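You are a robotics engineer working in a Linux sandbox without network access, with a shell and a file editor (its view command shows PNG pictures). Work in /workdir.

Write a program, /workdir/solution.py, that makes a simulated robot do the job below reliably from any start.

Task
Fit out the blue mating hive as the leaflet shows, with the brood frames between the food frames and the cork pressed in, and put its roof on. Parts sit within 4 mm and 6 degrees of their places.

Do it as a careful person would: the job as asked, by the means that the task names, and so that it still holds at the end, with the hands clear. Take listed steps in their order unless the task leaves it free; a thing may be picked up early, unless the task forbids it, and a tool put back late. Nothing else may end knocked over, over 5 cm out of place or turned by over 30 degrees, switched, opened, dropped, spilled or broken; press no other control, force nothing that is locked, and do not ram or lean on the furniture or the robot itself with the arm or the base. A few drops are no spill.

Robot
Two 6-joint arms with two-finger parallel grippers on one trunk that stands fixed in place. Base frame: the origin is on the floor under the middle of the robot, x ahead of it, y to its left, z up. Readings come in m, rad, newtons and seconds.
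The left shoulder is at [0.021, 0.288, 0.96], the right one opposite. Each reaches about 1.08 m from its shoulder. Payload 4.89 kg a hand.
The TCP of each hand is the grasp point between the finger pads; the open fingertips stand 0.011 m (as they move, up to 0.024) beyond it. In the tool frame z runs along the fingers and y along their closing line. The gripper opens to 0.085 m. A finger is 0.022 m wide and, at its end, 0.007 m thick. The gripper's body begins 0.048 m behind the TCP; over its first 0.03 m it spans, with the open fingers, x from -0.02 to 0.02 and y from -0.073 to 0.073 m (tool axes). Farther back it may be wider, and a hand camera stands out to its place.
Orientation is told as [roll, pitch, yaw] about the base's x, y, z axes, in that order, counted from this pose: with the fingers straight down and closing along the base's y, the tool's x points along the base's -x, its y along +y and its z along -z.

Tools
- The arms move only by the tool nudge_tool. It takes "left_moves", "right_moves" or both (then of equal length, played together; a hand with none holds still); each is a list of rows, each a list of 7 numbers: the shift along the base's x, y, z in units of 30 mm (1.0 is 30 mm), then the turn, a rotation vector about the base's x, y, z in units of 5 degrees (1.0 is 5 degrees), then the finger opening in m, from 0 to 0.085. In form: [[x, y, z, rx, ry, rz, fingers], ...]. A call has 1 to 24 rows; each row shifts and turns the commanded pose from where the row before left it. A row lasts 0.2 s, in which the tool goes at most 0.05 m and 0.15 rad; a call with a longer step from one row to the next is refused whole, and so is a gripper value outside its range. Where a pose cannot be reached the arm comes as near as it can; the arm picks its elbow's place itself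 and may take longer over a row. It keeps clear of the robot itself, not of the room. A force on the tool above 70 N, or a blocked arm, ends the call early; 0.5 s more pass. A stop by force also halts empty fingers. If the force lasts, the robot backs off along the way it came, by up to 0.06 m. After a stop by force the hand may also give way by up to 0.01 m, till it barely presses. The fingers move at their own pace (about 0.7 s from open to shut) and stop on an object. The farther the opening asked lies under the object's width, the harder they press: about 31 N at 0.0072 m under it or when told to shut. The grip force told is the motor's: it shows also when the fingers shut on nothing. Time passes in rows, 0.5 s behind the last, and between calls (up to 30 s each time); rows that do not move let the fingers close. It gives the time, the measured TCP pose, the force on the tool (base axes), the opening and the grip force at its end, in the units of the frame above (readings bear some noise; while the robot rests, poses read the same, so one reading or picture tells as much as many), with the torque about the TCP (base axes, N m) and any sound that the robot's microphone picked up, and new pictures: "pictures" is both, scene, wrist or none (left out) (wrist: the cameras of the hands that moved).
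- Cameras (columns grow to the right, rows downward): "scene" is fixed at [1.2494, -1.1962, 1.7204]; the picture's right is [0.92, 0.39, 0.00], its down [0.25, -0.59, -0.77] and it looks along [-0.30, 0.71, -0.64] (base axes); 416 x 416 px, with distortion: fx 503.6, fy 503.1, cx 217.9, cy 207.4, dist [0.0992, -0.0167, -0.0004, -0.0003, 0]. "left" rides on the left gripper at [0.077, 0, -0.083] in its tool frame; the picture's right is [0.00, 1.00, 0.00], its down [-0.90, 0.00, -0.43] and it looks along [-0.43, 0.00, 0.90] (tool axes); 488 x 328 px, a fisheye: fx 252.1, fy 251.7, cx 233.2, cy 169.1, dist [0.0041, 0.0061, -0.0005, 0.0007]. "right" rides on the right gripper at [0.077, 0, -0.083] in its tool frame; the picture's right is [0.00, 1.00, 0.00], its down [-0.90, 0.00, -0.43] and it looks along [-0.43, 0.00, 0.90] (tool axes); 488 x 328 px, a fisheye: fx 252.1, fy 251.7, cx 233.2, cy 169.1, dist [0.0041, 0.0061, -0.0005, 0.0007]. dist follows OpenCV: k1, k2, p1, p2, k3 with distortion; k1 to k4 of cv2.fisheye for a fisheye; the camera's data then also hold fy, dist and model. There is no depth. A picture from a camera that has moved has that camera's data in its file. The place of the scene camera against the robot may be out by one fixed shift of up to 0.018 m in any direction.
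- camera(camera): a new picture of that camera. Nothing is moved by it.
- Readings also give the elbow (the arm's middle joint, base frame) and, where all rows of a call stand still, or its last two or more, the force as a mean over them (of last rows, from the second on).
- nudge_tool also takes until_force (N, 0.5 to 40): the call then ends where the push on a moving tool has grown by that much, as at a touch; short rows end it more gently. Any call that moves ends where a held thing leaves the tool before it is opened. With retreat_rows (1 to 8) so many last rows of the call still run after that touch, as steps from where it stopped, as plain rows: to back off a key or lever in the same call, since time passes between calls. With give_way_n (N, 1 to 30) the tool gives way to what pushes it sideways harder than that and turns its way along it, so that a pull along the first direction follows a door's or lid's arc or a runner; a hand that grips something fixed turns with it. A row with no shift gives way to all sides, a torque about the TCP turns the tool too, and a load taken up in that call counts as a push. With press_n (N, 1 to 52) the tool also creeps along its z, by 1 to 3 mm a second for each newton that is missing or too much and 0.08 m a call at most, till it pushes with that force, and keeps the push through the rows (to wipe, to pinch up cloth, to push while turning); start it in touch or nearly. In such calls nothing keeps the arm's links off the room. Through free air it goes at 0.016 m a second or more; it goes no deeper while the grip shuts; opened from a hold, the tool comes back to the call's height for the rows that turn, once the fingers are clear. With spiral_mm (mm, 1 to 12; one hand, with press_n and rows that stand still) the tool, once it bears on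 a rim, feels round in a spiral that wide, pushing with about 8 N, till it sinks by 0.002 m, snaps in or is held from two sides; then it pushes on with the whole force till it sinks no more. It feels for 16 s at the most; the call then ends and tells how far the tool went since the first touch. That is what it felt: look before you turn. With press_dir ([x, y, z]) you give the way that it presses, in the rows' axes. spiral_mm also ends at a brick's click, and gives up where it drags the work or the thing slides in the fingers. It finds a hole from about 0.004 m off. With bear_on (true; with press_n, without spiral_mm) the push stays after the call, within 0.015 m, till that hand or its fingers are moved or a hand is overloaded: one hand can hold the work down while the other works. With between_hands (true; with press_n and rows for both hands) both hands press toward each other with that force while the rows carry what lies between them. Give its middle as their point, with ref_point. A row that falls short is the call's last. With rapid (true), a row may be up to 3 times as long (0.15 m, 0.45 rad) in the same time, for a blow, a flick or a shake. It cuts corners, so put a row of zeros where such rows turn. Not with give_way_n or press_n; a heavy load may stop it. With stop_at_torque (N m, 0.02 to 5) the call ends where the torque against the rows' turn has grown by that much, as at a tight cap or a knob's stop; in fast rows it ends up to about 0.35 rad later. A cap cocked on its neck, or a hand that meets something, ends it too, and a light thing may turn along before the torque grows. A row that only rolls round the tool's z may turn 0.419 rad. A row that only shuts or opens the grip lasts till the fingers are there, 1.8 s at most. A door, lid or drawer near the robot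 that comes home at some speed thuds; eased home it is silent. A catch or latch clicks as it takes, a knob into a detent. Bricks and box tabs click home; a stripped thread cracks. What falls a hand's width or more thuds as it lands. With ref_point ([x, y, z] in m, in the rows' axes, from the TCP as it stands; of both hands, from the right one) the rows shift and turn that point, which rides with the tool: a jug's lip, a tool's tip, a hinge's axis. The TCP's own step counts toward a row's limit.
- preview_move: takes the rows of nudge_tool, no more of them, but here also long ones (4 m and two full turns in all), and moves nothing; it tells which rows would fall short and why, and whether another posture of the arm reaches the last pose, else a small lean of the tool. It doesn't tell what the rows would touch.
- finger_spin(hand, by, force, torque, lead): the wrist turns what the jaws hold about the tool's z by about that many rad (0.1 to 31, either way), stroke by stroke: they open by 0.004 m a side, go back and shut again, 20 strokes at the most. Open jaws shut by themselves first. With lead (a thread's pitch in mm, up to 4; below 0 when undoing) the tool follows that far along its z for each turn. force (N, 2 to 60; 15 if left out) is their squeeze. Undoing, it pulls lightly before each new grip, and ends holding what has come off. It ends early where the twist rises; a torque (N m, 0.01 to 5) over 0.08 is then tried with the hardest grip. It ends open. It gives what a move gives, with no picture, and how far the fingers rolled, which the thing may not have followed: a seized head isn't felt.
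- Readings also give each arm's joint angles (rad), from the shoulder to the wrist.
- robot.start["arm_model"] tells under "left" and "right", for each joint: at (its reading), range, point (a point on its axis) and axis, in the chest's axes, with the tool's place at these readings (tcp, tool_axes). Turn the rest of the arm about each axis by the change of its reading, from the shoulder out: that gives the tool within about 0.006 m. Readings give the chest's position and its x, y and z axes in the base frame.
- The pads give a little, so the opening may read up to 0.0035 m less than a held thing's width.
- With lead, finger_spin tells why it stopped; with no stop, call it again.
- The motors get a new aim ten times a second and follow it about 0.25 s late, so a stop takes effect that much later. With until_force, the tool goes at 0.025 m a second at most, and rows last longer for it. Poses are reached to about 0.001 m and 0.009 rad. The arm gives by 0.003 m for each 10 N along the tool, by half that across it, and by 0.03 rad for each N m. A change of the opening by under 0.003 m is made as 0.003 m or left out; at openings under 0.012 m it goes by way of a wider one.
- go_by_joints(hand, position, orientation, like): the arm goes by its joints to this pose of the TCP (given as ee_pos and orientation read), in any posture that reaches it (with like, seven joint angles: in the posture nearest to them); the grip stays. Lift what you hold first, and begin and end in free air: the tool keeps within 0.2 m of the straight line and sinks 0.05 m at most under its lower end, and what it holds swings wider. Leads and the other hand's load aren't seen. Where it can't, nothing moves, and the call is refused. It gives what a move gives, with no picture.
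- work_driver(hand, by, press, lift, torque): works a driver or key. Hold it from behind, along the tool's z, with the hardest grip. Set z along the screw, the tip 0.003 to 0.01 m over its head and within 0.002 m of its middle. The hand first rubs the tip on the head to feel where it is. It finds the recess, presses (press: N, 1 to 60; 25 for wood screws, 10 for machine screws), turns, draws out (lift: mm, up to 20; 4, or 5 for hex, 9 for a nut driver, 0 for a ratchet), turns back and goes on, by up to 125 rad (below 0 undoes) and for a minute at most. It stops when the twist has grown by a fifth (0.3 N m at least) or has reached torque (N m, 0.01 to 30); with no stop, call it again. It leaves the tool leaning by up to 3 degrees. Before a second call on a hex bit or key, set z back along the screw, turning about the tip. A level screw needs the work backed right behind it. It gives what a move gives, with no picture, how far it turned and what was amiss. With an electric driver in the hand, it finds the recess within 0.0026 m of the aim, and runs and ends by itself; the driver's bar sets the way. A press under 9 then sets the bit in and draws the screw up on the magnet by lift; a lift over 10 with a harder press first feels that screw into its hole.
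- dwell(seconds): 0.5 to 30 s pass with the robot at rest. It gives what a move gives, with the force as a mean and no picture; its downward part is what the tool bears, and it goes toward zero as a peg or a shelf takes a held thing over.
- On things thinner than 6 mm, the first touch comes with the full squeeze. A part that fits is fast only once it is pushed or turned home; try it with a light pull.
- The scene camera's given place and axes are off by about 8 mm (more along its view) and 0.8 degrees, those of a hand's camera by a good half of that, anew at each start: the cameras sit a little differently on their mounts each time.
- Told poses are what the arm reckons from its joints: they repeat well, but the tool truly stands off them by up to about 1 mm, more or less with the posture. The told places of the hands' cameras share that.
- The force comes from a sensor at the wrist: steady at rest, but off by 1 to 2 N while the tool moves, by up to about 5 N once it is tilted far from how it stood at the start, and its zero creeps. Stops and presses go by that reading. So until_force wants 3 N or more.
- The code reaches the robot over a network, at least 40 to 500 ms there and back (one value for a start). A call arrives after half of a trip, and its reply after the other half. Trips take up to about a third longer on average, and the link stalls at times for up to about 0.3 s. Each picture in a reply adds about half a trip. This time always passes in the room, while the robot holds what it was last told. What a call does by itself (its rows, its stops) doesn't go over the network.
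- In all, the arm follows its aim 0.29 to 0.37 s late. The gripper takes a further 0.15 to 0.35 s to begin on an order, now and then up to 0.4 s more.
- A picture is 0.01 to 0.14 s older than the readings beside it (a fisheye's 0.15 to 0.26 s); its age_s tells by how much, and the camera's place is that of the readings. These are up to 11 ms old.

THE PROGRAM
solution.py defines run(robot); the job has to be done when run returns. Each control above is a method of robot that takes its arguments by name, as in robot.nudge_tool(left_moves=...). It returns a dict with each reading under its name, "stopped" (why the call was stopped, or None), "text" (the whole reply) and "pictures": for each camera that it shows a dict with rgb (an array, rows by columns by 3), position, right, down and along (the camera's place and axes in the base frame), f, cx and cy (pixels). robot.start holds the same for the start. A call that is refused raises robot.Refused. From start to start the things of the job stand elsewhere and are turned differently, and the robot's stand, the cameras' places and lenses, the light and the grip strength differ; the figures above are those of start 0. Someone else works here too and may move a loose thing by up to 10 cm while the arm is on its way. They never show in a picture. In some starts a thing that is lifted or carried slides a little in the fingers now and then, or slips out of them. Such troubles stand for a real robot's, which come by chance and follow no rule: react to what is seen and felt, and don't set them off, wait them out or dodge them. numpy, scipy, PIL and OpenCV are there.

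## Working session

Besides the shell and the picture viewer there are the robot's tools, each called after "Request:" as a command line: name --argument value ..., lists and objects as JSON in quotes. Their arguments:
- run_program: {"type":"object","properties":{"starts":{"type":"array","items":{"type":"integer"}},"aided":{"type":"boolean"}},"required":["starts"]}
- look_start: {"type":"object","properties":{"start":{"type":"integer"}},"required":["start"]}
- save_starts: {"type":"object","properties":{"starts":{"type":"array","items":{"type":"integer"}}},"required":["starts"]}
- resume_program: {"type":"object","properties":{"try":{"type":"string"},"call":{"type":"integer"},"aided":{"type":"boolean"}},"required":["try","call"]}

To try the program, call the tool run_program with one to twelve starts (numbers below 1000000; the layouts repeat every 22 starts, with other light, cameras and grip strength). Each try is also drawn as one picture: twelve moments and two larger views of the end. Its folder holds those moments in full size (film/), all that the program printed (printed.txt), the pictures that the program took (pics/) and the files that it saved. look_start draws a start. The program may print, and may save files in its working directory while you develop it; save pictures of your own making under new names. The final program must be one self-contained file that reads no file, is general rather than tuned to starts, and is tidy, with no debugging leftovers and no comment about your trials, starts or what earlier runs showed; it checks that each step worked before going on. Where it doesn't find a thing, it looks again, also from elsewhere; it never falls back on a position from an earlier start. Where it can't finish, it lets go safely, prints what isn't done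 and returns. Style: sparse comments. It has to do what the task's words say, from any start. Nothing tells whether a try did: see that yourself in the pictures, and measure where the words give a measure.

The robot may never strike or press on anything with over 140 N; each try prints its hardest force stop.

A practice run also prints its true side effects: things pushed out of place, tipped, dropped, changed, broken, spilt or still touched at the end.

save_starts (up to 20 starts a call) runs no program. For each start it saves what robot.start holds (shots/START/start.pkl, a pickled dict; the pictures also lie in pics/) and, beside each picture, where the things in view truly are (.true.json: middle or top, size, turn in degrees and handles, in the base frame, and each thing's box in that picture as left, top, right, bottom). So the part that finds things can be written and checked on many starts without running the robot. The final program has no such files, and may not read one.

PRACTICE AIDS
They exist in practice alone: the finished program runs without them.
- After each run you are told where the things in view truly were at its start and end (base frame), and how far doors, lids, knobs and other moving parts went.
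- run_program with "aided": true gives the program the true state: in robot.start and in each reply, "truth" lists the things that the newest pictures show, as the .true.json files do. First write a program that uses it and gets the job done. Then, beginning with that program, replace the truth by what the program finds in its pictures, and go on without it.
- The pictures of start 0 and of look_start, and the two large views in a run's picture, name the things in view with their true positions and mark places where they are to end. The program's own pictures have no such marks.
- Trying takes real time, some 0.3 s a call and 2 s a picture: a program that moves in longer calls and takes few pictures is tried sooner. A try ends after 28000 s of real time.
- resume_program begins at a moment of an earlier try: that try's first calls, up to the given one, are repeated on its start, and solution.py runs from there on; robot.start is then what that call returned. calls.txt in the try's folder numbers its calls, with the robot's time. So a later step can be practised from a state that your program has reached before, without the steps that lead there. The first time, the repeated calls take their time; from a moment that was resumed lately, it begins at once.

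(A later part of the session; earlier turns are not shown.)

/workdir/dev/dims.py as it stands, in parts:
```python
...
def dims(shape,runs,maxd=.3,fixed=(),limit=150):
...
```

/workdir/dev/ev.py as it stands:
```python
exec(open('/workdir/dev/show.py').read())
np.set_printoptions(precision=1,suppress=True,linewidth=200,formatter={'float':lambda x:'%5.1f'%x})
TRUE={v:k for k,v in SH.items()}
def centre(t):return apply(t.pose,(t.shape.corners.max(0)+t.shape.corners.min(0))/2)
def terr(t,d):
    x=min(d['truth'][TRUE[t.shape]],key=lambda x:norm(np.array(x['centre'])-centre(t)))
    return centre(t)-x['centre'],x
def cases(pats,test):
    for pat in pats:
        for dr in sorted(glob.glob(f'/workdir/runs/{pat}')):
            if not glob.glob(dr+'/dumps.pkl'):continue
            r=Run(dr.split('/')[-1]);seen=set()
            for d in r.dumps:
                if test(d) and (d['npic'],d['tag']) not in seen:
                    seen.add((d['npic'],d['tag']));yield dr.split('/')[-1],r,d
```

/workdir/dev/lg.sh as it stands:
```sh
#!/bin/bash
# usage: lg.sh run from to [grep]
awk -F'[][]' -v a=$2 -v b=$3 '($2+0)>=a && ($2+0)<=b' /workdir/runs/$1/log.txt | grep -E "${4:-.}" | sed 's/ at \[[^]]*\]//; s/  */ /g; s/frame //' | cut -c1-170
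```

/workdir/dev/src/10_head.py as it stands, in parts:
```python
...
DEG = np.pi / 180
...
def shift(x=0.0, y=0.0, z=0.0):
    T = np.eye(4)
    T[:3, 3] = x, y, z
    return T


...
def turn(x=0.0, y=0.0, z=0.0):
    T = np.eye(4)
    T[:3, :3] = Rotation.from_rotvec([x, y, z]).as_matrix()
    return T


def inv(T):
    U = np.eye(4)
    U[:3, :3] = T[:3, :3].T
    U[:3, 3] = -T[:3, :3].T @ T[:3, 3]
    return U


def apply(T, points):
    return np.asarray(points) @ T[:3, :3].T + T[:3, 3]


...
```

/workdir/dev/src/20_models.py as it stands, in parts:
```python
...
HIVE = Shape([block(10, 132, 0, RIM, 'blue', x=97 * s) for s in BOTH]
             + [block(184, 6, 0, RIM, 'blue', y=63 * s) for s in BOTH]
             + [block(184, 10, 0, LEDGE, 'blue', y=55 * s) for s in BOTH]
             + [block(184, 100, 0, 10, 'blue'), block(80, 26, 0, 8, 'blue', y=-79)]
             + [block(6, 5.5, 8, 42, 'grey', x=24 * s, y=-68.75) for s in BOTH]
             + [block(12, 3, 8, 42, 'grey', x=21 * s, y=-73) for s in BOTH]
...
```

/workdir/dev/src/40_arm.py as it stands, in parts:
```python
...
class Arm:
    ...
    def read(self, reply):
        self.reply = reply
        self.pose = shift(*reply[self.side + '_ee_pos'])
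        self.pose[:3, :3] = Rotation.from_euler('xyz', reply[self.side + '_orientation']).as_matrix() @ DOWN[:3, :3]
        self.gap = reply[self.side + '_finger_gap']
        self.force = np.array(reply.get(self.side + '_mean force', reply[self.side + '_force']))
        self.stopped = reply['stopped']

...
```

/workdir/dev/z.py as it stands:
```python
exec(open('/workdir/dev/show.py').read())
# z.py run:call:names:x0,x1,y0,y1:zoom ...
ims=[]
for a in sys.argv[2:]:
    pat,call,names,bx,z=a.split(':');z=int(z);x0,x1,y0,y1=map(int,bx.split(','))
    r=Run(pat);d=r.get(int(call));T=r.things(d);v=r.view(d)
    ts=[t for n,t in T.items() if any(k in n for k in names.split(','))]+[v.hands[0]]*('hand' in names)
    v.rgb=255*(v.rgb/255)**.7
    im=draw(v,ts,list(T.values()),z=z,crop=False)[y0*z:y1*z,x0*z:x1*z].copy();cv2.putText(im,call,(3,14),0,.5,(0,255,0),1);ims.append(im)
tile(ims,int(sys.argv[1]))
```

```bash
cd /workdir; dev/lg.sh 016_start14 128 140 | cut -c1-260; grep '^\[138' runs/016_start14/log.txt | head -1| cut -c1-400; tail -5 runs/016_start14/calls.txt | cut -c1-200; echo; dev/lg.sh 016_start15 178 232 | grep -v 'match hive'; echo; dev/lg.sh 016_start0 45 75 'SEAT|lower|lid|feeder'|head -24; echo;  dev/lg.sh 016_start10 205 216
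```

```text
[130] match hive True score 0.66 yaw 67.1 tilt 0.0 | err [ 0.2 0.3 -0.5] dyaw 0.1 truetilt 0
[130] match second brood True score 0.40 yaw 67.0 tilt 1.1 | err [0.5 0.6 0. ] dyaw -0.0 truetilt 0
[130] SEATED second brood [1.1 1. ] [0.4 0.9 0.5]
[131] match first food True score 0.37 yaw -44.8 tilt 1.1 | err [-0.4 -2.1 3.5] dyaw 0.2 truetilt 0
[131] plan first food w 30 grasp yaw 180 lean 0 tip [-0. 0. 11.] seat yaw 0 0.0s
[132] match first food True score 0.46 yaw -45.4 tilt 1.1 | err [0.9 0.2 1. ] dyaw -0.4 truetilt 0
[132] match first food True score 0.41 yaw -45.4 tilt 1.1 | err [0.7 0.3 0.7] dyaw -0.4 truetilt 0
[137] fetched first food True gap 29.9
[138] ! stopped in row 20 (right hand): the held thing left the tool [-0.2 0.7 -0.9] [ 708. -172.6 1003.2] []
[138] Traceback (most recent call last):
[138] cpu 42.16600038
[138]    ! stopped in row 20 (right hand): the held thing left the tool [-0.2  0.7 -0.9] [ 708.  -172.6 1003.2] []
134 375.8 s nudge_tool
135 378.8 s nudge_tool
136 380.8 s nudge_tool
137 382.2 s nudge_tool
138 386.7 s nudge_tool

[179] ! stopped in row 22 (right hand): the force on the tool change [-0.7 0.6 1.6] [ 886.2 -288.3 905.9] []
[179] lower stopped True part-seat [ 0.3 0.1 -1.5] force [-0.7 0.6 1.6]
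[182] match inner cover True score 0.71 yaw -24.2 tilt 0.9 | err [-0.1 -2.1 -0.2] dyaw -0.2 truetilt 0
[182] match queen cell holder True score 0.78 yaw -24.3 tilt 1.2 | err [-1. -1.1 0.2] dyaw 87.7 truetilt 0
[182] SEATED queen cell holder [0.8 0.3] [-0.3 -0.4 -0.7]
[183] match cork True score 0.77 yaw -0.0 tilt 1.3 | err [ 0.3 -1.2 -2.7] dyaw 45.0 truetilt 0
[183] plan cork w 30 grasp yaw -150 lean 0 tip [-0. -0. 2.] seat yaw 15 0.4s
[185] match cork True score 0.79 yaw -0.0 tilt 1.7 | err [-1.4 -2.4 -1.9] dyaw 45.0 truetilt 0
[185] match cork True score 0.77 yaw -0.0 tilt 2.0 | err [-0.5 -1.9 -0.5] dyaw 45.0 truetilt 0
[190] fetched cork True gap 29.6
[191] hold score 0.51 gap 29.6 slip [ 0.8 -0.5 -0.6] [-0.5 0.2 0. ] yaw -9.2 tilt 0.2 | err [-0.8 -1.6 -0.7] dyaw 46.8 truetilt 2
[191] match inner cover True score 0.61 yaw -24.2 tilt 0.2 | err [-0.1 -1.7 0.1] dyaw -0.2 truetilt 0
[194] hold score 0.63 gap 29.6 slip [ 1.2 -0.6 -0.4] [-1. 0.1 0. ] yaw -9.2 tilt 0.7 | err [-0.1 -1.5 -1.1] dyaw 46.8 truetilt 2
[194] match inner cover True score 0.52 yaw -24.2 tilt 0.3 | err [ 0.2 -1.5 0.1] dyaw -0.2 truetilt 0
[199] ! stopped in row 12 (right hand): the force on the tool change [-0.4 0.4 2.2] [ 767. -269.9 907. ] []
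[199] lower stopped True part-seat [-0.1 -0.5 1.3] force [-0.4 0.4 2.2]
[204] ! stopped in row 16 (right hand): the force on the tool change [-0.2 -0.1 1.9] [ 768.3 -270.2 916. ] []
[205] press [-7.9 -1.2 38.6] [ 767.8 -270.1 914.5] 
[207] pressed cork
[208] match inner cover True score 0.62 yaw -24.1 tilt 0.1 | err [-0.3 -2.4 0.6] dyaw -0.1 truetilt 0
[208] match cork True score 0.38 yaw -9.1 tilt 4.0 | err [-0.9 -1.5 -2.8] dyaw 46.9 truetilt 0
[209] match inner cover True score 0.61 yaw -24.2 tilt 0.2 | err [-0.2 -2.6 0.6] dyaw -0.2 truetilt 0
[209] match cork True score 0.41 yaw -9.2 tilt 4.3 | err [-0.4 -1.6 -2.4] dyaw 46.8 truetilt 0
[210] match inner cover True score 0.62 yaw -24.2 tilt 0.2 | err [-0.2 -2.5 0.7] dyaw -0.2 truetilt 0
[210] match cork True score 0.36 yaw -9.2 tilt 4.8 | err [ 0.1 -1.4 -1.5] dyaw 46.8 truetilt 0
[210] NOT SEATED cork [1.2 4.6] [-0.2 0.5 -1.1]
[211] match roof True score 0.59 yaw 129.1 tilt 0.5 | err [ 0.4 -1.7 -0.8] dyaw 0.1 truetilt 0
[211] plan roof w 14 grasp yaw 0 lean 20 tip [-1.7 0. 43.3] seat yaw 0 0.2s
[213] match roof True score 0.64 yaw 128.8 tilt 0.3 | err [-0.5 -0.8 0.1] dyaw -0.2 truetilt 0
[213] match roof True score 0.58 yaw 128.9 tilt 0.2 | err [-0.5 -0.8 0.2] dyaw -0.1 truetilt 0
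[218] fetched roof True gap 13.9
[221] hold score 0.77 gap 13.9 slip [ 0.5 -1.8 0. ] [-0.1 -0.1 -0.1] yaw -24.6 tilt 0.2 | err [ 0.3 -2.2 0.5] dyaw -0.6 truetilt 0
[221] match inner cover True score 0.66 yaw -24.1 tilt 0.2 | err [ 0.3 -2. -0. ] dyaw -0.1 truetilt 0
[224] hold score 0.56 gap 13.9 slip [ 0.3 -1.7 -0. ] [ 0.1 -0.2 -0. ] yaw -24.0 tilt 0.2 | err [-0. -2.6 0.3] dyaw -0.0 truetilt 0
[229] ! stopped in row 7 touch [-0.3 -0.4 -1.9] [ 829.2 -296.5 929.7] []
[229] lower stopped True part-seat [-0.3 -0.7 -1.3] force [-0.3 -0.4 -1.9]
[232] match inner cover False score 0.00 yaw -24.1 tilt 0.2 | err [ 0.3 -2. -0. ] dyaw -0.1 truetilt 0
[232] match roof True score 0.56 yaw -24.2 tilt 0.4 | err [-0.4 -1.4 -1. ] dyaw -0.2 truetilt 0
[232] SEATED roof [2.7 0.3] [-0.9 0. -2.5]
[232] cpu 52.361733172

[45] match feeder True score 0.50 yaw 108.9 tilt 0.6 | err [ 0.5 -2.5 -0.2] dyaw -0.1 truetilt 0
[45] SEATED feeder [1.6 0.5] [-0.3 -1.6 -0.2]
[46] match feeder lid True score 0.51 yaw 156.7 tilt 14.8 | err [-0.2 -2.4 -1.7] dyaw -1.3 truetilt 14
[46] plan feeder lid w 26 grasp yaw 180 lean 0 tip [-0. 0. 5.] seat yaw 0 0.1s
[48] match feeder lid True score 0.58 yaw 158.3 tilt 16.5 | err [ 1.7 -2.8 -0.4] dyaw 0.3 truetilt 14
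[48] match feeder lid True score 0.52 yaw 157.7 tilt 16.3 | err [ 1.1 -2.9 1.4] dyaw -0.3 truetilt 14
[53] fetched feeder lid True gap 26.1
[54] match feeder True score 0.41 yaw 108.9 tilt 0.5 | err [ 0. -2.5 0.4] dyaw -0.1 truetilt 0
[57] match feeder True score 0.44 yaw 108.9 tilt 0.3 | err [-0.1 -2.6 0.5] dyaw -0.1 truetilt 0
[60] lower stopped True part-seat [-0.4 -0.6 7.6] force [-0.1 -0.6 0.6]
[62] match feeder True score 0.42 yaw 108.7 tilt 0.3 | err [-0. -2.8 0.6] dyaw -0.3 truetilt 0
[65] lower stopped True part-seat [ 1.5 -1.3 7.2] force [ 0.1 -0.3 0.4]
[67] match feeder True score 0.33 yaw 108.7 tilt 1.9 | err [ 0.6 -3.2 2. ] dyaw -0.3 truetilt 0
[71] lower stopped True part-seat [-0.9 -0.3 6. ] force [-0.1 -0.2 0.9]
[73] match feeder True score 0.28 yaw 108.3 tilt 2.4 | err [ 0.4 -3.6 0.5] dyaw 0.3 truetilt 0
[75] lower stopped True part-seat [0.6 0.8 2.7] force [-0.6 0.7 1.1]

[205] fetched queen cell holder True gap 19.6
[207] hold score 0.59 gap 19.6 slip [ 0. -0.8 -1.1] [ 0.5 -0.2 -0. ] yaw 124.2 tilt 0.9 | err [ 0.2 1.4 -2.4] dyaw 48.2 truetilt 2
[207] match inner cover True score 0.50 yaw 34.1 tilt 0.4 | err [1.3 0.1 0.1] dyaw 0.1 truetilt 0
[210] hold score 0.56 gap 19.6 slip [ 0.4 -0.4 -1.2] [ 0.6 0.2 -0. ] yaw 124.1 tilt 0.5 | err [-0.5 1.6 -2.6] dyaw 48.1 truetilt 1
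[210] match inner cover True score 0.44 yaw 34.2 tilt 0.5 | err [1.3 0.1 0.3] dyaw 0.2 truetilt 0
[213] ! stopped in row 23 (right hand): the force on the tool change [ 0.2 -0.4 2.1] [ 902.2 -139.4 907.9] []
[213] lower stopped True part-seat [-0.1 1.1 -3.2] force [ 0.2 -0.4 2.1]
[216] match inner cover True score 0.49 yaw 34.1 tilt 0.6 | err [ 1.3 -0.2 -0.2] dyaw 0.1 truetilt 0
[216] match queen cell holder True score 0.70 yaw 124.1 tilt 0.3 | err [ 0.8 0.2 -2.4] dyaw 48.1 truetilt 0
[216] SEATED queen cell holder [2.7 0.2] [ 0.1 0.3 -2.7]
```

View /workdir/runs/016_start14/film.png

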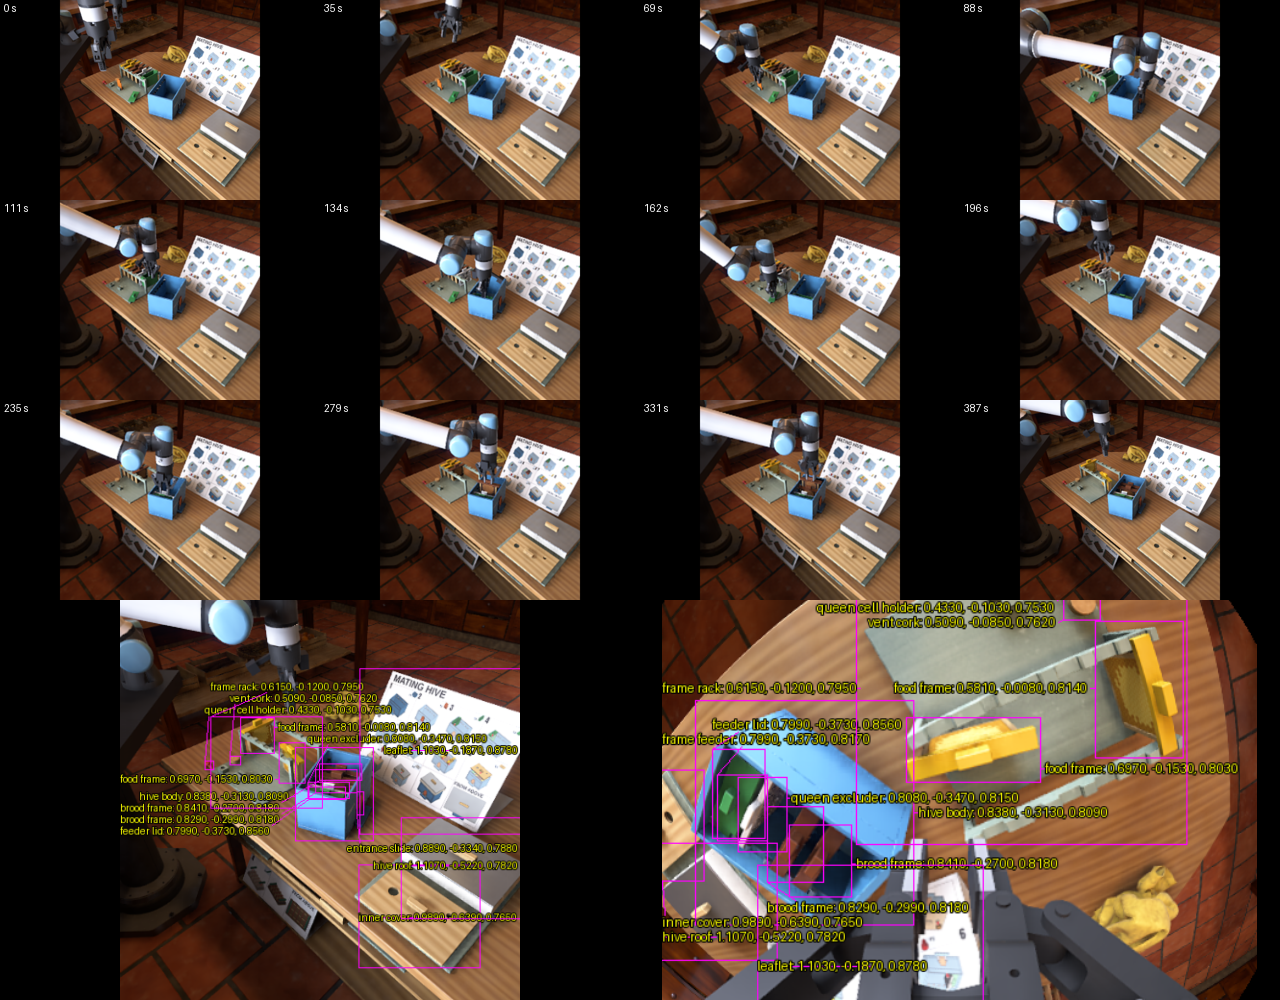

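```bash
cd /workdir; dev/lg.sh 016_start10 217 225 | head -12; dev/lg.sh 016_start0 50 80 'hold|SEAT|match feeder lid'|head -14; python3 dev/z.py 3 "016_start0:57:lid,feeder:140,340,135,255:2" "016_start0:62:lid,feeder:140,340,135,255:2" "016_start0:45:feeder:140,340,105,225:2" "016_start0:78:lid:140,340,105,225:2" "016_start10:217:cork:140,340,105,225:2"  "016_start10:218:cork:140,340,105,225:2" "016_start15:208:cork:140,340,105,225:2" "016_start15:194:cork,cover:140,340,135,255:2" "016_start10:216:holder,cover:140,340,105,225:2"
```

```text
[217] match cork True score 0.71 yaw -0.0 tilt 1.4 | err [ 0.5 -0.4 -1.7] dyaw -20.0 truetilt 0
[217] plan cork w 30 grasp yaw -135 lean 0 tip [-0. -0. 2.] seat yaw 0 0.3s
[219] match cork False score 0.07 yaw -0.0 tilt 1.4 | err [ 0.5 -0.4 -1.7] dyaw -20.0 truetilt 0
[220] match cork True score 0.68 yaw -0.0 tilt 1.1 | err [ 0.6 -1.1 -1.4] dyaw -20.0 truetilt 0
[220] plan cork w 30 grasp yaw -135 lean 0 tip [-0. -0. 2.] seat yaw 0 0.3s
[221] match cork False score 0.05 yaw -0.0 tilt 1.1 | err [ 0.6 -1.1 -1.4] dyaw -20.0 truetilt 0
[222] match cork True score 0.63 yaw -0.0 tilt 1.6 | err [ 0.4 -0.9 -1. ] dyaw -20.0 truetilt 0
[222] plan cork w 30 grasp yaw -135 lean 0 tip [-0. -0. 2.] seat yaw 0 0.2s
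[223] match cork False score 0.04 yaw -0.0 tilt 1.6 | err [ 0.4 -0.9 -1. ] dyaw -20.0 truetilt 0
[224] match cork True score 0.71 yaw -0.0 tilt 1.0 | err [ 0.3 -0.7 -0.4] dyaw -20.0 truetilt 0
[224] plan cork w 30 grasp yaw -135 lean 0 tip [-0. -0. 2.] seat yaw 0 0.2s
[225] match cork False score 0.05 yaw -0.0 tilt 1.0 | err [ 0.3 -0.7 -0.4] dyaw -20.0 truetilt 0
[54] hold score 0.44 gap 26.1 slip [-0.1 1. -0.8] [-0.2 0.5 -0.1] yaw 108.8 tilt 1.2 | err [-0. -2.1 1.3] dyaw 0.8 truetilt 3
[57] hold score 0.43 gap 26.1 slip [0.1 1.2 0. ] [-0.7 1.5 0.2] yaw 109.1 tilt 1.5 | err [-0.4 -2.8 1.8] dyaw 1.1 truetilt 3
[62] hold score 0.41 gap 26.1 slip [-0.1 1.3 -0.2] [-0.9 2.1 0.1] yaw 109.1 tilt 0.7 | err [-0.7 -1.9 2.3] dyaw 1.1 truetilt 1
[67] hold score 0.50 gap 26.1 slip [ 0.7 1.7 -0.6] [-0.8 2.9 0.3] yaw 108.8 tilt 1.0 | err [-1.6 -1.1 1.7] dyaw 0.8 truetilt 2
[73] hold score 0.46 gap 26.1 slip [-0.7 1.3 -0.4] [-0.9 8.9 0.4] yaw 108.9 tilt 4.1 | err [-1. -2.2 1.8] dyaw 0.9 truetilt 3
[78] match feeder lid True score 0.53 yaw 108.1 tilt 1.6 | err [ 0.4 -2.9 1.4] dyaw 0.1 truetilt 0
[79] match feeder lid True score 0.48 yaw 108.2 tilt 1.6 | err [ 0.3 -2.9 1. ] dyaw 0.2 truetilt 0
[80] match feeder lid True score 0.49 yaw 108.1 tilt 1.5 | err [ 0.5 -3. 0.7] dyaw 0.1 truetilt 0
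[80] NOT SEATED feeder lid [2. 3.8] [ 1.7 0.3 -1.1]Traceback (most recent call last):
  File "/workdir/dev/z.py", line 6, in <module>
    r=Run(pat);d=r.get(int(call));T=r.things(d);v=r.view(d)
                 ~~~~~^^^^^^^^^^^
  File "<string>", line 57, in get
IndexError: list index out of range
```

View /workdir/view/m.png

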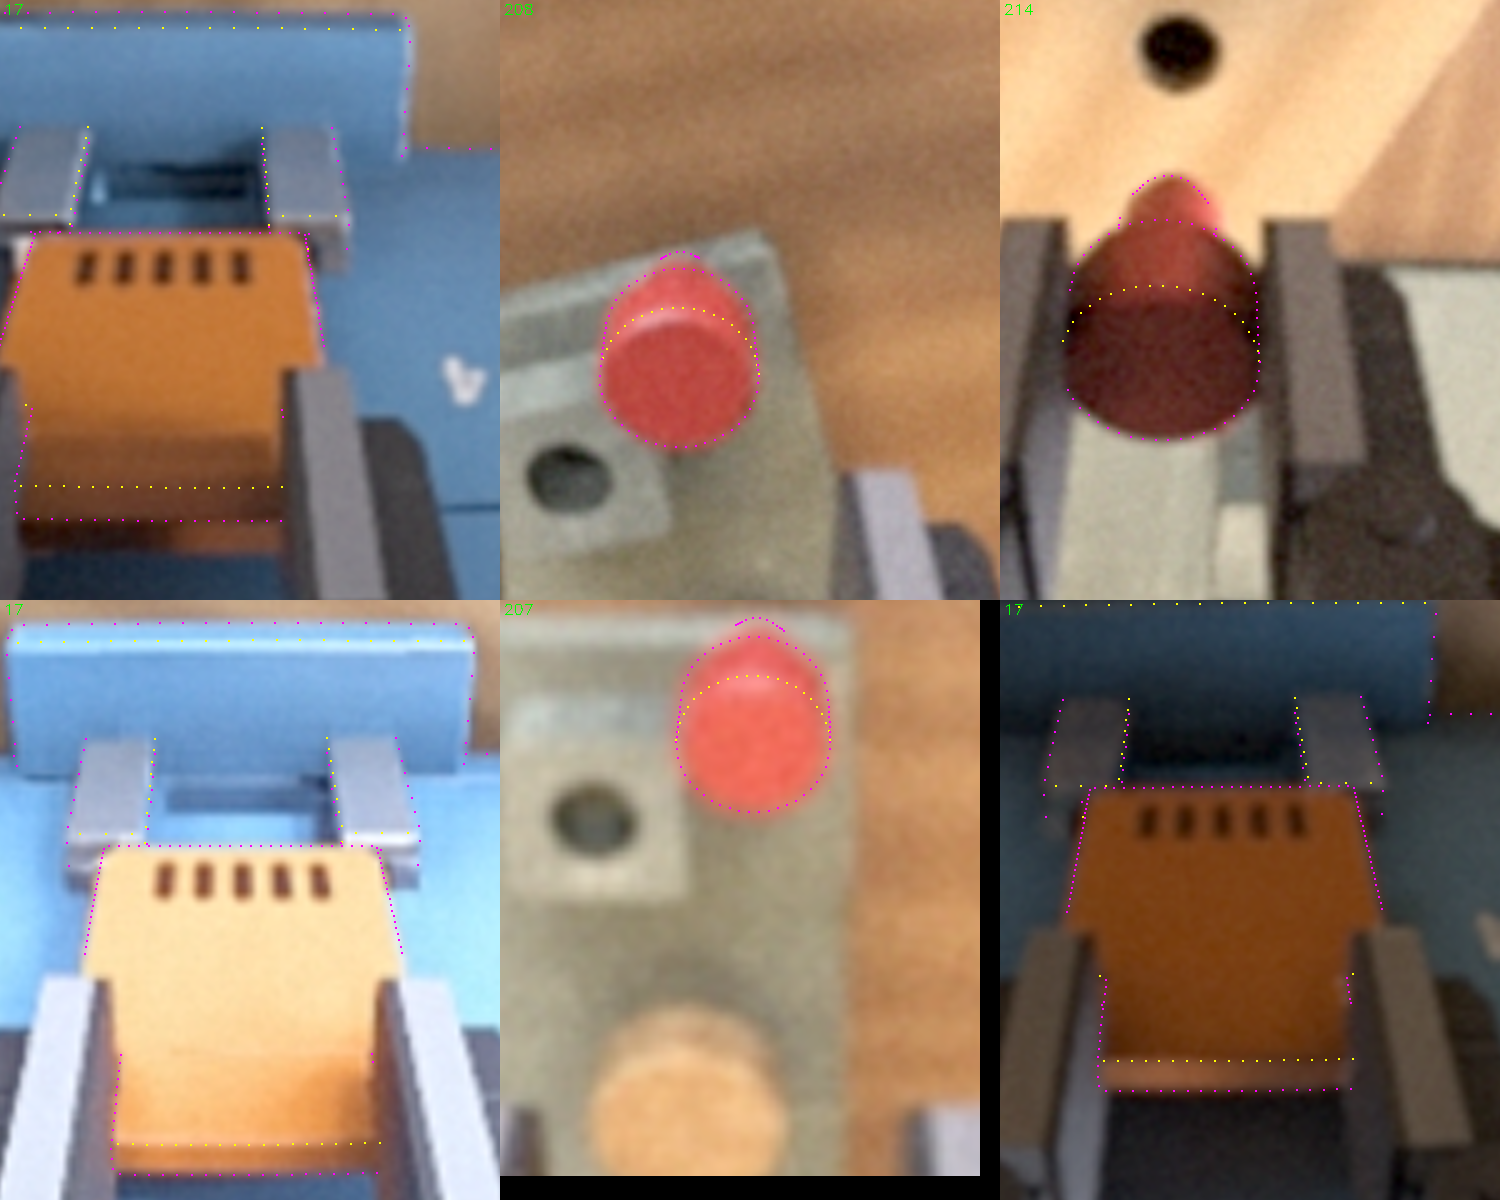

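```bash
cd /workdir; python3 dev/z.py 3 "016_start0:57:lid,feeder:140,340,135,255:2" "016_start0:62:lid,feeder:140,340,135,255:2" "016_start0:45:feeder:140,340,105,225:2" "016_start0:78:lid:140,340,105,225:2" "016_start10:217:cork:140,340,105,225:2"  "016_start10:219:cork:140,340,105,225:2" "016_start15:208:cork:140,340,105,225:2" "016_start15:194:cork,cover:140,340,135,255:2" "016_start10:216:holder,cover:140,340,105,225:2" && python3 -c "
import cv2;i=cv2.imread('view/m.png');cv2.imwrite('view/m.png',cv2.resize(i,None,fx=1.2,fy=1.2))"
```

```text
(no output)
```

View /workdir/view/m.png

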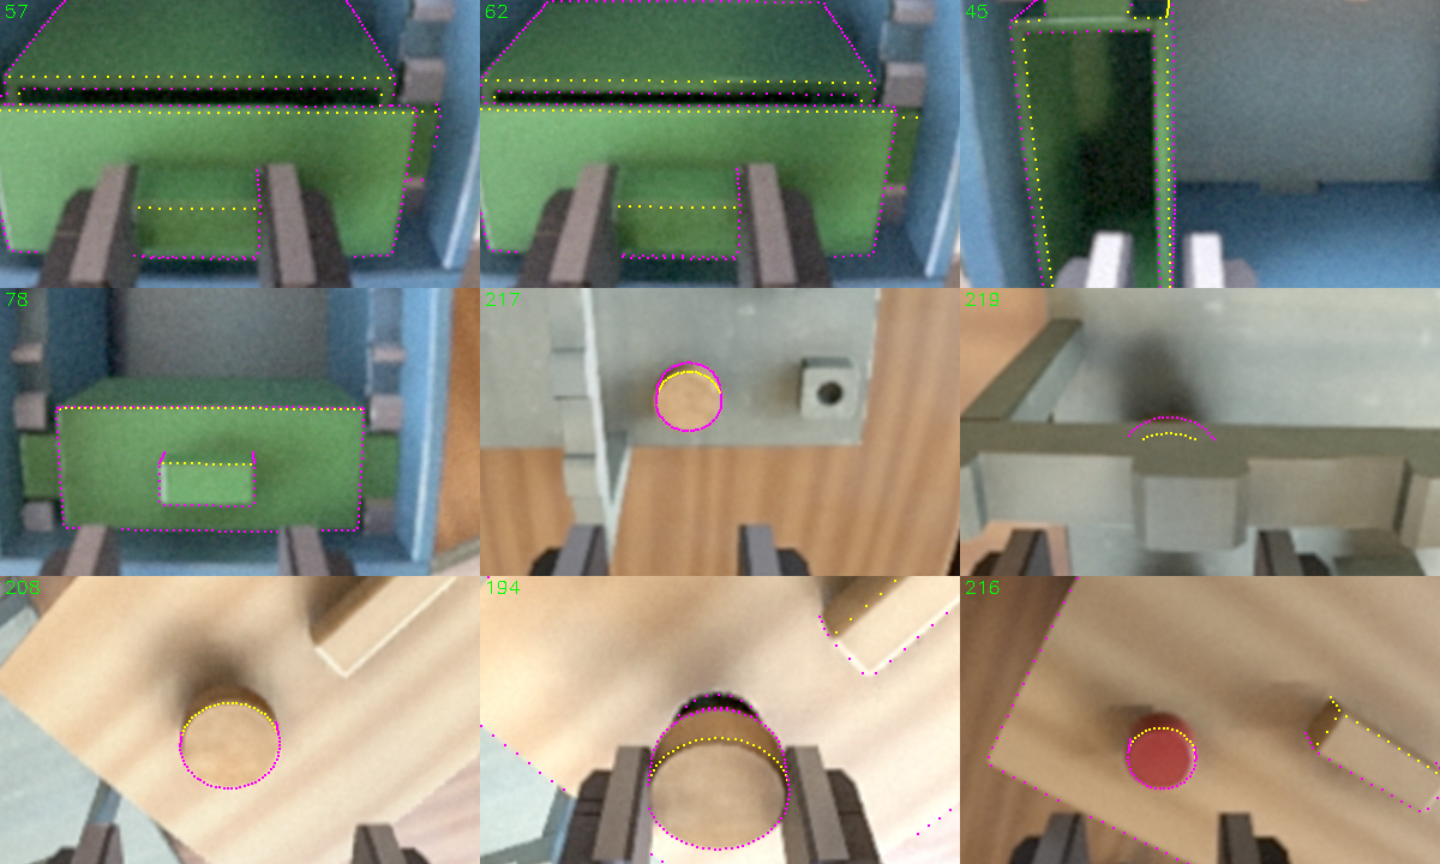

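```bash
cd /workdir; grep -h -A0 'lower' runs/01[56]_*/log.txt | wc -l; for r in runs/01[56]_*; do echo -n "$r: "; awk '/fetched/{n=$3" "$4} /lower stopped/{gsub(/.*part-seat \[ */,"");gsub(/\].*/,"");split($0,a," ");if(n!=o)printf " |%s",substr(n,1,9);o=n;printf " %s",a[3]}' $r/log.txt; echo; done
cat > solution.py <<'E'
import numpy as np
def run(robot):
    g=0.014
    z=[0,0,0,0,0,0,g]
    print(robot.start['right_ee_pos'])
    r=robot.nudge_tool(right_moves=[z]*2,press_n=8,spiral_mm=3,pictures='wrist')
    print(r['text'][:900])
E
```

```text
227
runs/015_start0:  |entrance  25.6 |feeder Tr 0.6 |feeder li -1.8 |queen exc 27.7 -0.4 |first bro -0.8 |second br 27.5 5.4 -0.7 |first foo 0.1 |second fo 4.7 5. -0. |inner cov -3.5
runs/015_start10:  |entrance  31.5 32.8 33. 33.2 32.9 33.3 33.6 32.9 32.8 32.7
runs/015_start14:  |entrance  25.4 |feeder Tr 0.2 |feeder li 0.6 |queen exc -0.6 |first bro 1.2 |second br 4.9 3.1 1. |first foo 0.5 |second fo 26.1 0.5
runs/015_start15:  |entrance  26.1 |feeder Tr 0.3 |feeder li -0.8 |queen exc 25.9 26.1 25.6 25.6 2.9 |first bro 24.4 23.1 22.6 23.1 0.5 |second br 25.8 24.7 23.5 23.9 3.5 1.5 26.9 24.2 24.1 23.2 1.3 25.2 23.2 23.5 24.1 23.3 24.5 26. 25. 1.7
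runs/016_start0:  |entrance  23.8 |feeder Tr 0.3 |feeder li 7.6 7.2 6. 2.7 -1.3 1.7
runs/016_start10:  |entrance  24.1 |feeder Tr 4.9 6.5 0.4 |feeder li 0.5 |queen exc 0.6 |first bro 5.8 5.8 5.2 0.5 |second br 5.2 0.9 |first foo 0.3 |second fo 0.4 |inner cov 0.3 |queen cel -3.2
runs/016_start14:  |entrance  23.6 |feeder Tr -1.6 |feeder li 1.1 |queen exc -0.1 |first bro 0.1 |second br 29.8 29.8 5.4 1.2
runs/016_start15:  |entrance  23.9 |feeder Tr 0.1 |feeder li -1.2 |queen exc -0.6 |first bro -0.8 |second br 3.9 0.3 |first foo -0.6 |second fo 2.4 |inner cov 1.3 |queen cel -1.5 |cork True 1.3 |roof True -1.3
```

Request:
resume_program --try "016_start0" --call 60

```text
start 0: the program ran to its end; ended at 191 s after 1 calls; force stops 0; side effects: hv feeder lid is still touched; picture: runs/017_start0/film.png
truly, at the start (base frame, m): hive body middle [0.867, -0.251, 0.809], turned 109.0 degrees; frame feeder middle [0.721, -0.078, 0.813], turned -45.0 degrees; queen excluder middle [0.689, -0.045, 0.811], turned -45.0 degrees; food frame middle [0.581, 0.062, 0.814], turned -45.0 degrees; brood frame middle [0.636, 0.007, 0.814], turned -45.0 degrees; brood frame middle [0.664, -0.02, 0.814], turned -45.0 degrees; food frame middle [0.609, 0.035, 0.814], turned -45.0 degrees; feeder lid middle [0.643, -0.207, 0.763], turned -22.0 degrees; entrance slide middle [0.54, -0.094, 0.786], turned -45.0 degrees; inner cover middle [0.978, -0.548, 0.765], turned -48.0 degrees; queen cell holder middle [0.45, -0.058, 0.769], turned -98.0 degrees; hive roof middle [1.101, -0.437, 0.782], turned -48.0 degrees; vent cork middle [0.509, -0.014, 0.762], turned -45.0 degrees; frame rack middle [0.615, -0.049, 0.795], turned -45.0 degrees
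truly, at the end (base frame, m): hive body middle [0.866, -0.252, 0.809], turned 109.0 degrees; frame feeder middle [0.876, -0.323, 0.817], turned 109.0 degrees; queen excluder middle [0.689, -0.045, 0.811], turned -45.0 degrees; food frame middle [0.581, 0.062, 0.814], turned -45.0 degrees; brood frame middle [0.636, 0.007, 0.814], turned -45.0 degrees; brood frame middle [0.664, -0.02, 0.814], turned -45.0 degrees; food frame middle [0.609, 0.035, 0.814], turned -45.0 degrees; feeder lid middle [0.875, -0.323, 0.858], turned -72.0 degrees; entrance slide middle [0.919, -0.233, 0.788], turned 109.0 degrees; inner cover middle [0.978, -0.548, 0.765], turned -48.0 degrees; queen cell holder middle [0.45, -0.058, 0.769], turned -98.0 degrees; hive roof middle [1.101, -0.437, 0.782], turned -48.0 degrees; vent cork middle [0.509, -0.014, 0.762], turned -45.0 degrees; roof board middle [1.044, -0.489, 0.749], turned -48.0 degrees; leaflet middle [1.133, -0.074, 0.878], turned -27.0 degrees; frame rack middle [0.615, -0.049, 0.795], turned -45.0 degrees
[0.8801, -0.3243, 0.888]
time_s: 191.2
left_ee_pos: [0.4205, 0.4504, 1.1999]
left_orientation: [0.0, 0.0, 0.0]
left_force: [0.3, 0.1, -0.3]
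left_mean force: [0.47, -0.1, 0.18]
left_moment: [-0.02, 0.04, -0.01]
left_finger_gap: 0.0853
left_gripper_force: 0.0
left_joint angles: [-0.463, -0.353, 0.0, 1.71, 1.356, 1.571, -0.463]
left_elbow: [-0.068, 0.3481, 1.3588]
right_ee_pos: [0.8753, -0.3265, 0.8822]
right_orientation: [0.031, 0.044, -1.243]
right_force: [-0.4, 0.3, 0.4]
right_mean force: [-0.69, 0.0, 7.26]
right_moment: [0.03, -0.01, -0.03]
right_finger_gap: 0.0261
right_gripper_force: 30.9
right_joint angles: [-0.066, 0.88, 0.0, 0.97, 1.862, 1.517, 1.178]
right_elbow: [0.3869, -0.435, 1.231]
right joints allow a turn about the tool's z of: [1.745, -4.189]
the right tool went since the first touch: [-0.0045, -0.0022, -0.0053]
chest position: [-0.0001, 0.0002, 0.9603]
chest axes: [[1.0, 0.0, -0.0001], [0.0, 1.0,
```

```bash
cd /workdir; python3 - <<'E'
exec(open('/workdir/dev/dims.py').read().split("if __name__")[0])
dims(HIVE,['016*','015_start0','015_start14'],maxd=.26,limit=250)
from collections import defaultdict
X=defaultdict(list)
for dr in sorted(glob.glob('/workdir/runs/01[3-6]*')):
    r=Run(dr.split('/')[-1]);got={}
    for d in r.dumps:
        h=d['truth'].get('hive body')
        if not h:continue
        H=shift(*h[0]['centre'])@turn(z=h[0]['yaw']*DEG)
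        for n in('frame feeder','queen excluder','brood frame','food frame'):
            for t in d['truth'].get(n,[]):
                p=apply(inv(H),t['centre'])*1000
                if abs(p[1]-13)<4 and abs(p[0])<90 and p[2]<10.5 and t['tilt']<1:got.setdefault(min((-69.5,-43,-21.4,9.5,40.4,71.3),key=lambda s:abs(s-p[0])),set()).add(round(p[0],1))
    for k,v in got.items():X[k].append(round(np.mean(list(v)),1))
for k in sorted(X):print(k,sorted(map(float,X[k])))
E
```

```text
hive body 127 pics: x2.0->1.8(0.1) x10.0+>9.4(0.1) x15.0->15.1(0.2) x21.0->21.2(0.2) x27.0+>27.3(0.2) x29.0+>29.2(0.1) x33.0->32.9(0.2) x37.0+>36.7(0.2) x40.0+>40.3(0.2) x49.0->48.8(0.2) x52.0->51.5(0.2) x58.0+>57.5(0.2) x60.0+>60.2(0.2) x81.0->79.8(0.3) x82.5->82.3(0.3) x92.0->91.8(0.2) x102.0+>101.8(0.2) y-92.0->-92.3(0.3) y-74.5->-74.2(0.4) y-71.5+>-71.4(0.4) y-66.0->-65.9(0.3) y-60.0+>-60.0(0.3) y-50.0+>-50.0(0.3) y50.0->49.7(0.3) y60.0->60.2(0.3) y66.0+>65.8(0.3) z0.0->-0.5(0.6) z8.0+>7.3(0.8) z42.0+>42.6(0.8) z98.0+>98.4(0.3) z104.5+>105.2(0.3) z128.0+>127.8(0.2)
-69.5 [-70.2, -70.2, -70.0, -70.0, -69.9, -69.8, -69.6, -69.5, -69.4, -69.3, -69.3, -69.3]
-43 [-43.5, -43.0, -42.9, -42.9, -42.8, -42.8, -42.6, -42.5, -42.4, -42.2]
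-21.4 [-22.0, -22.0, -21.2, -21.1, -20.7, -20.7, -20.7, -20.5]
9.5 [9.4, 9.5, 9.5, 9.6, 9.8, 10.0, 10.3, 10.3, 10.6, 10.9, 10.9]
40.4 [40.3, 40.8, 40.8, 41.1, 41.1, 41.3, 41.3, 41.6, 41.7, 42.1]
71.3 [71.0, 71.1, 71.3, 71.8, 72.0]
```

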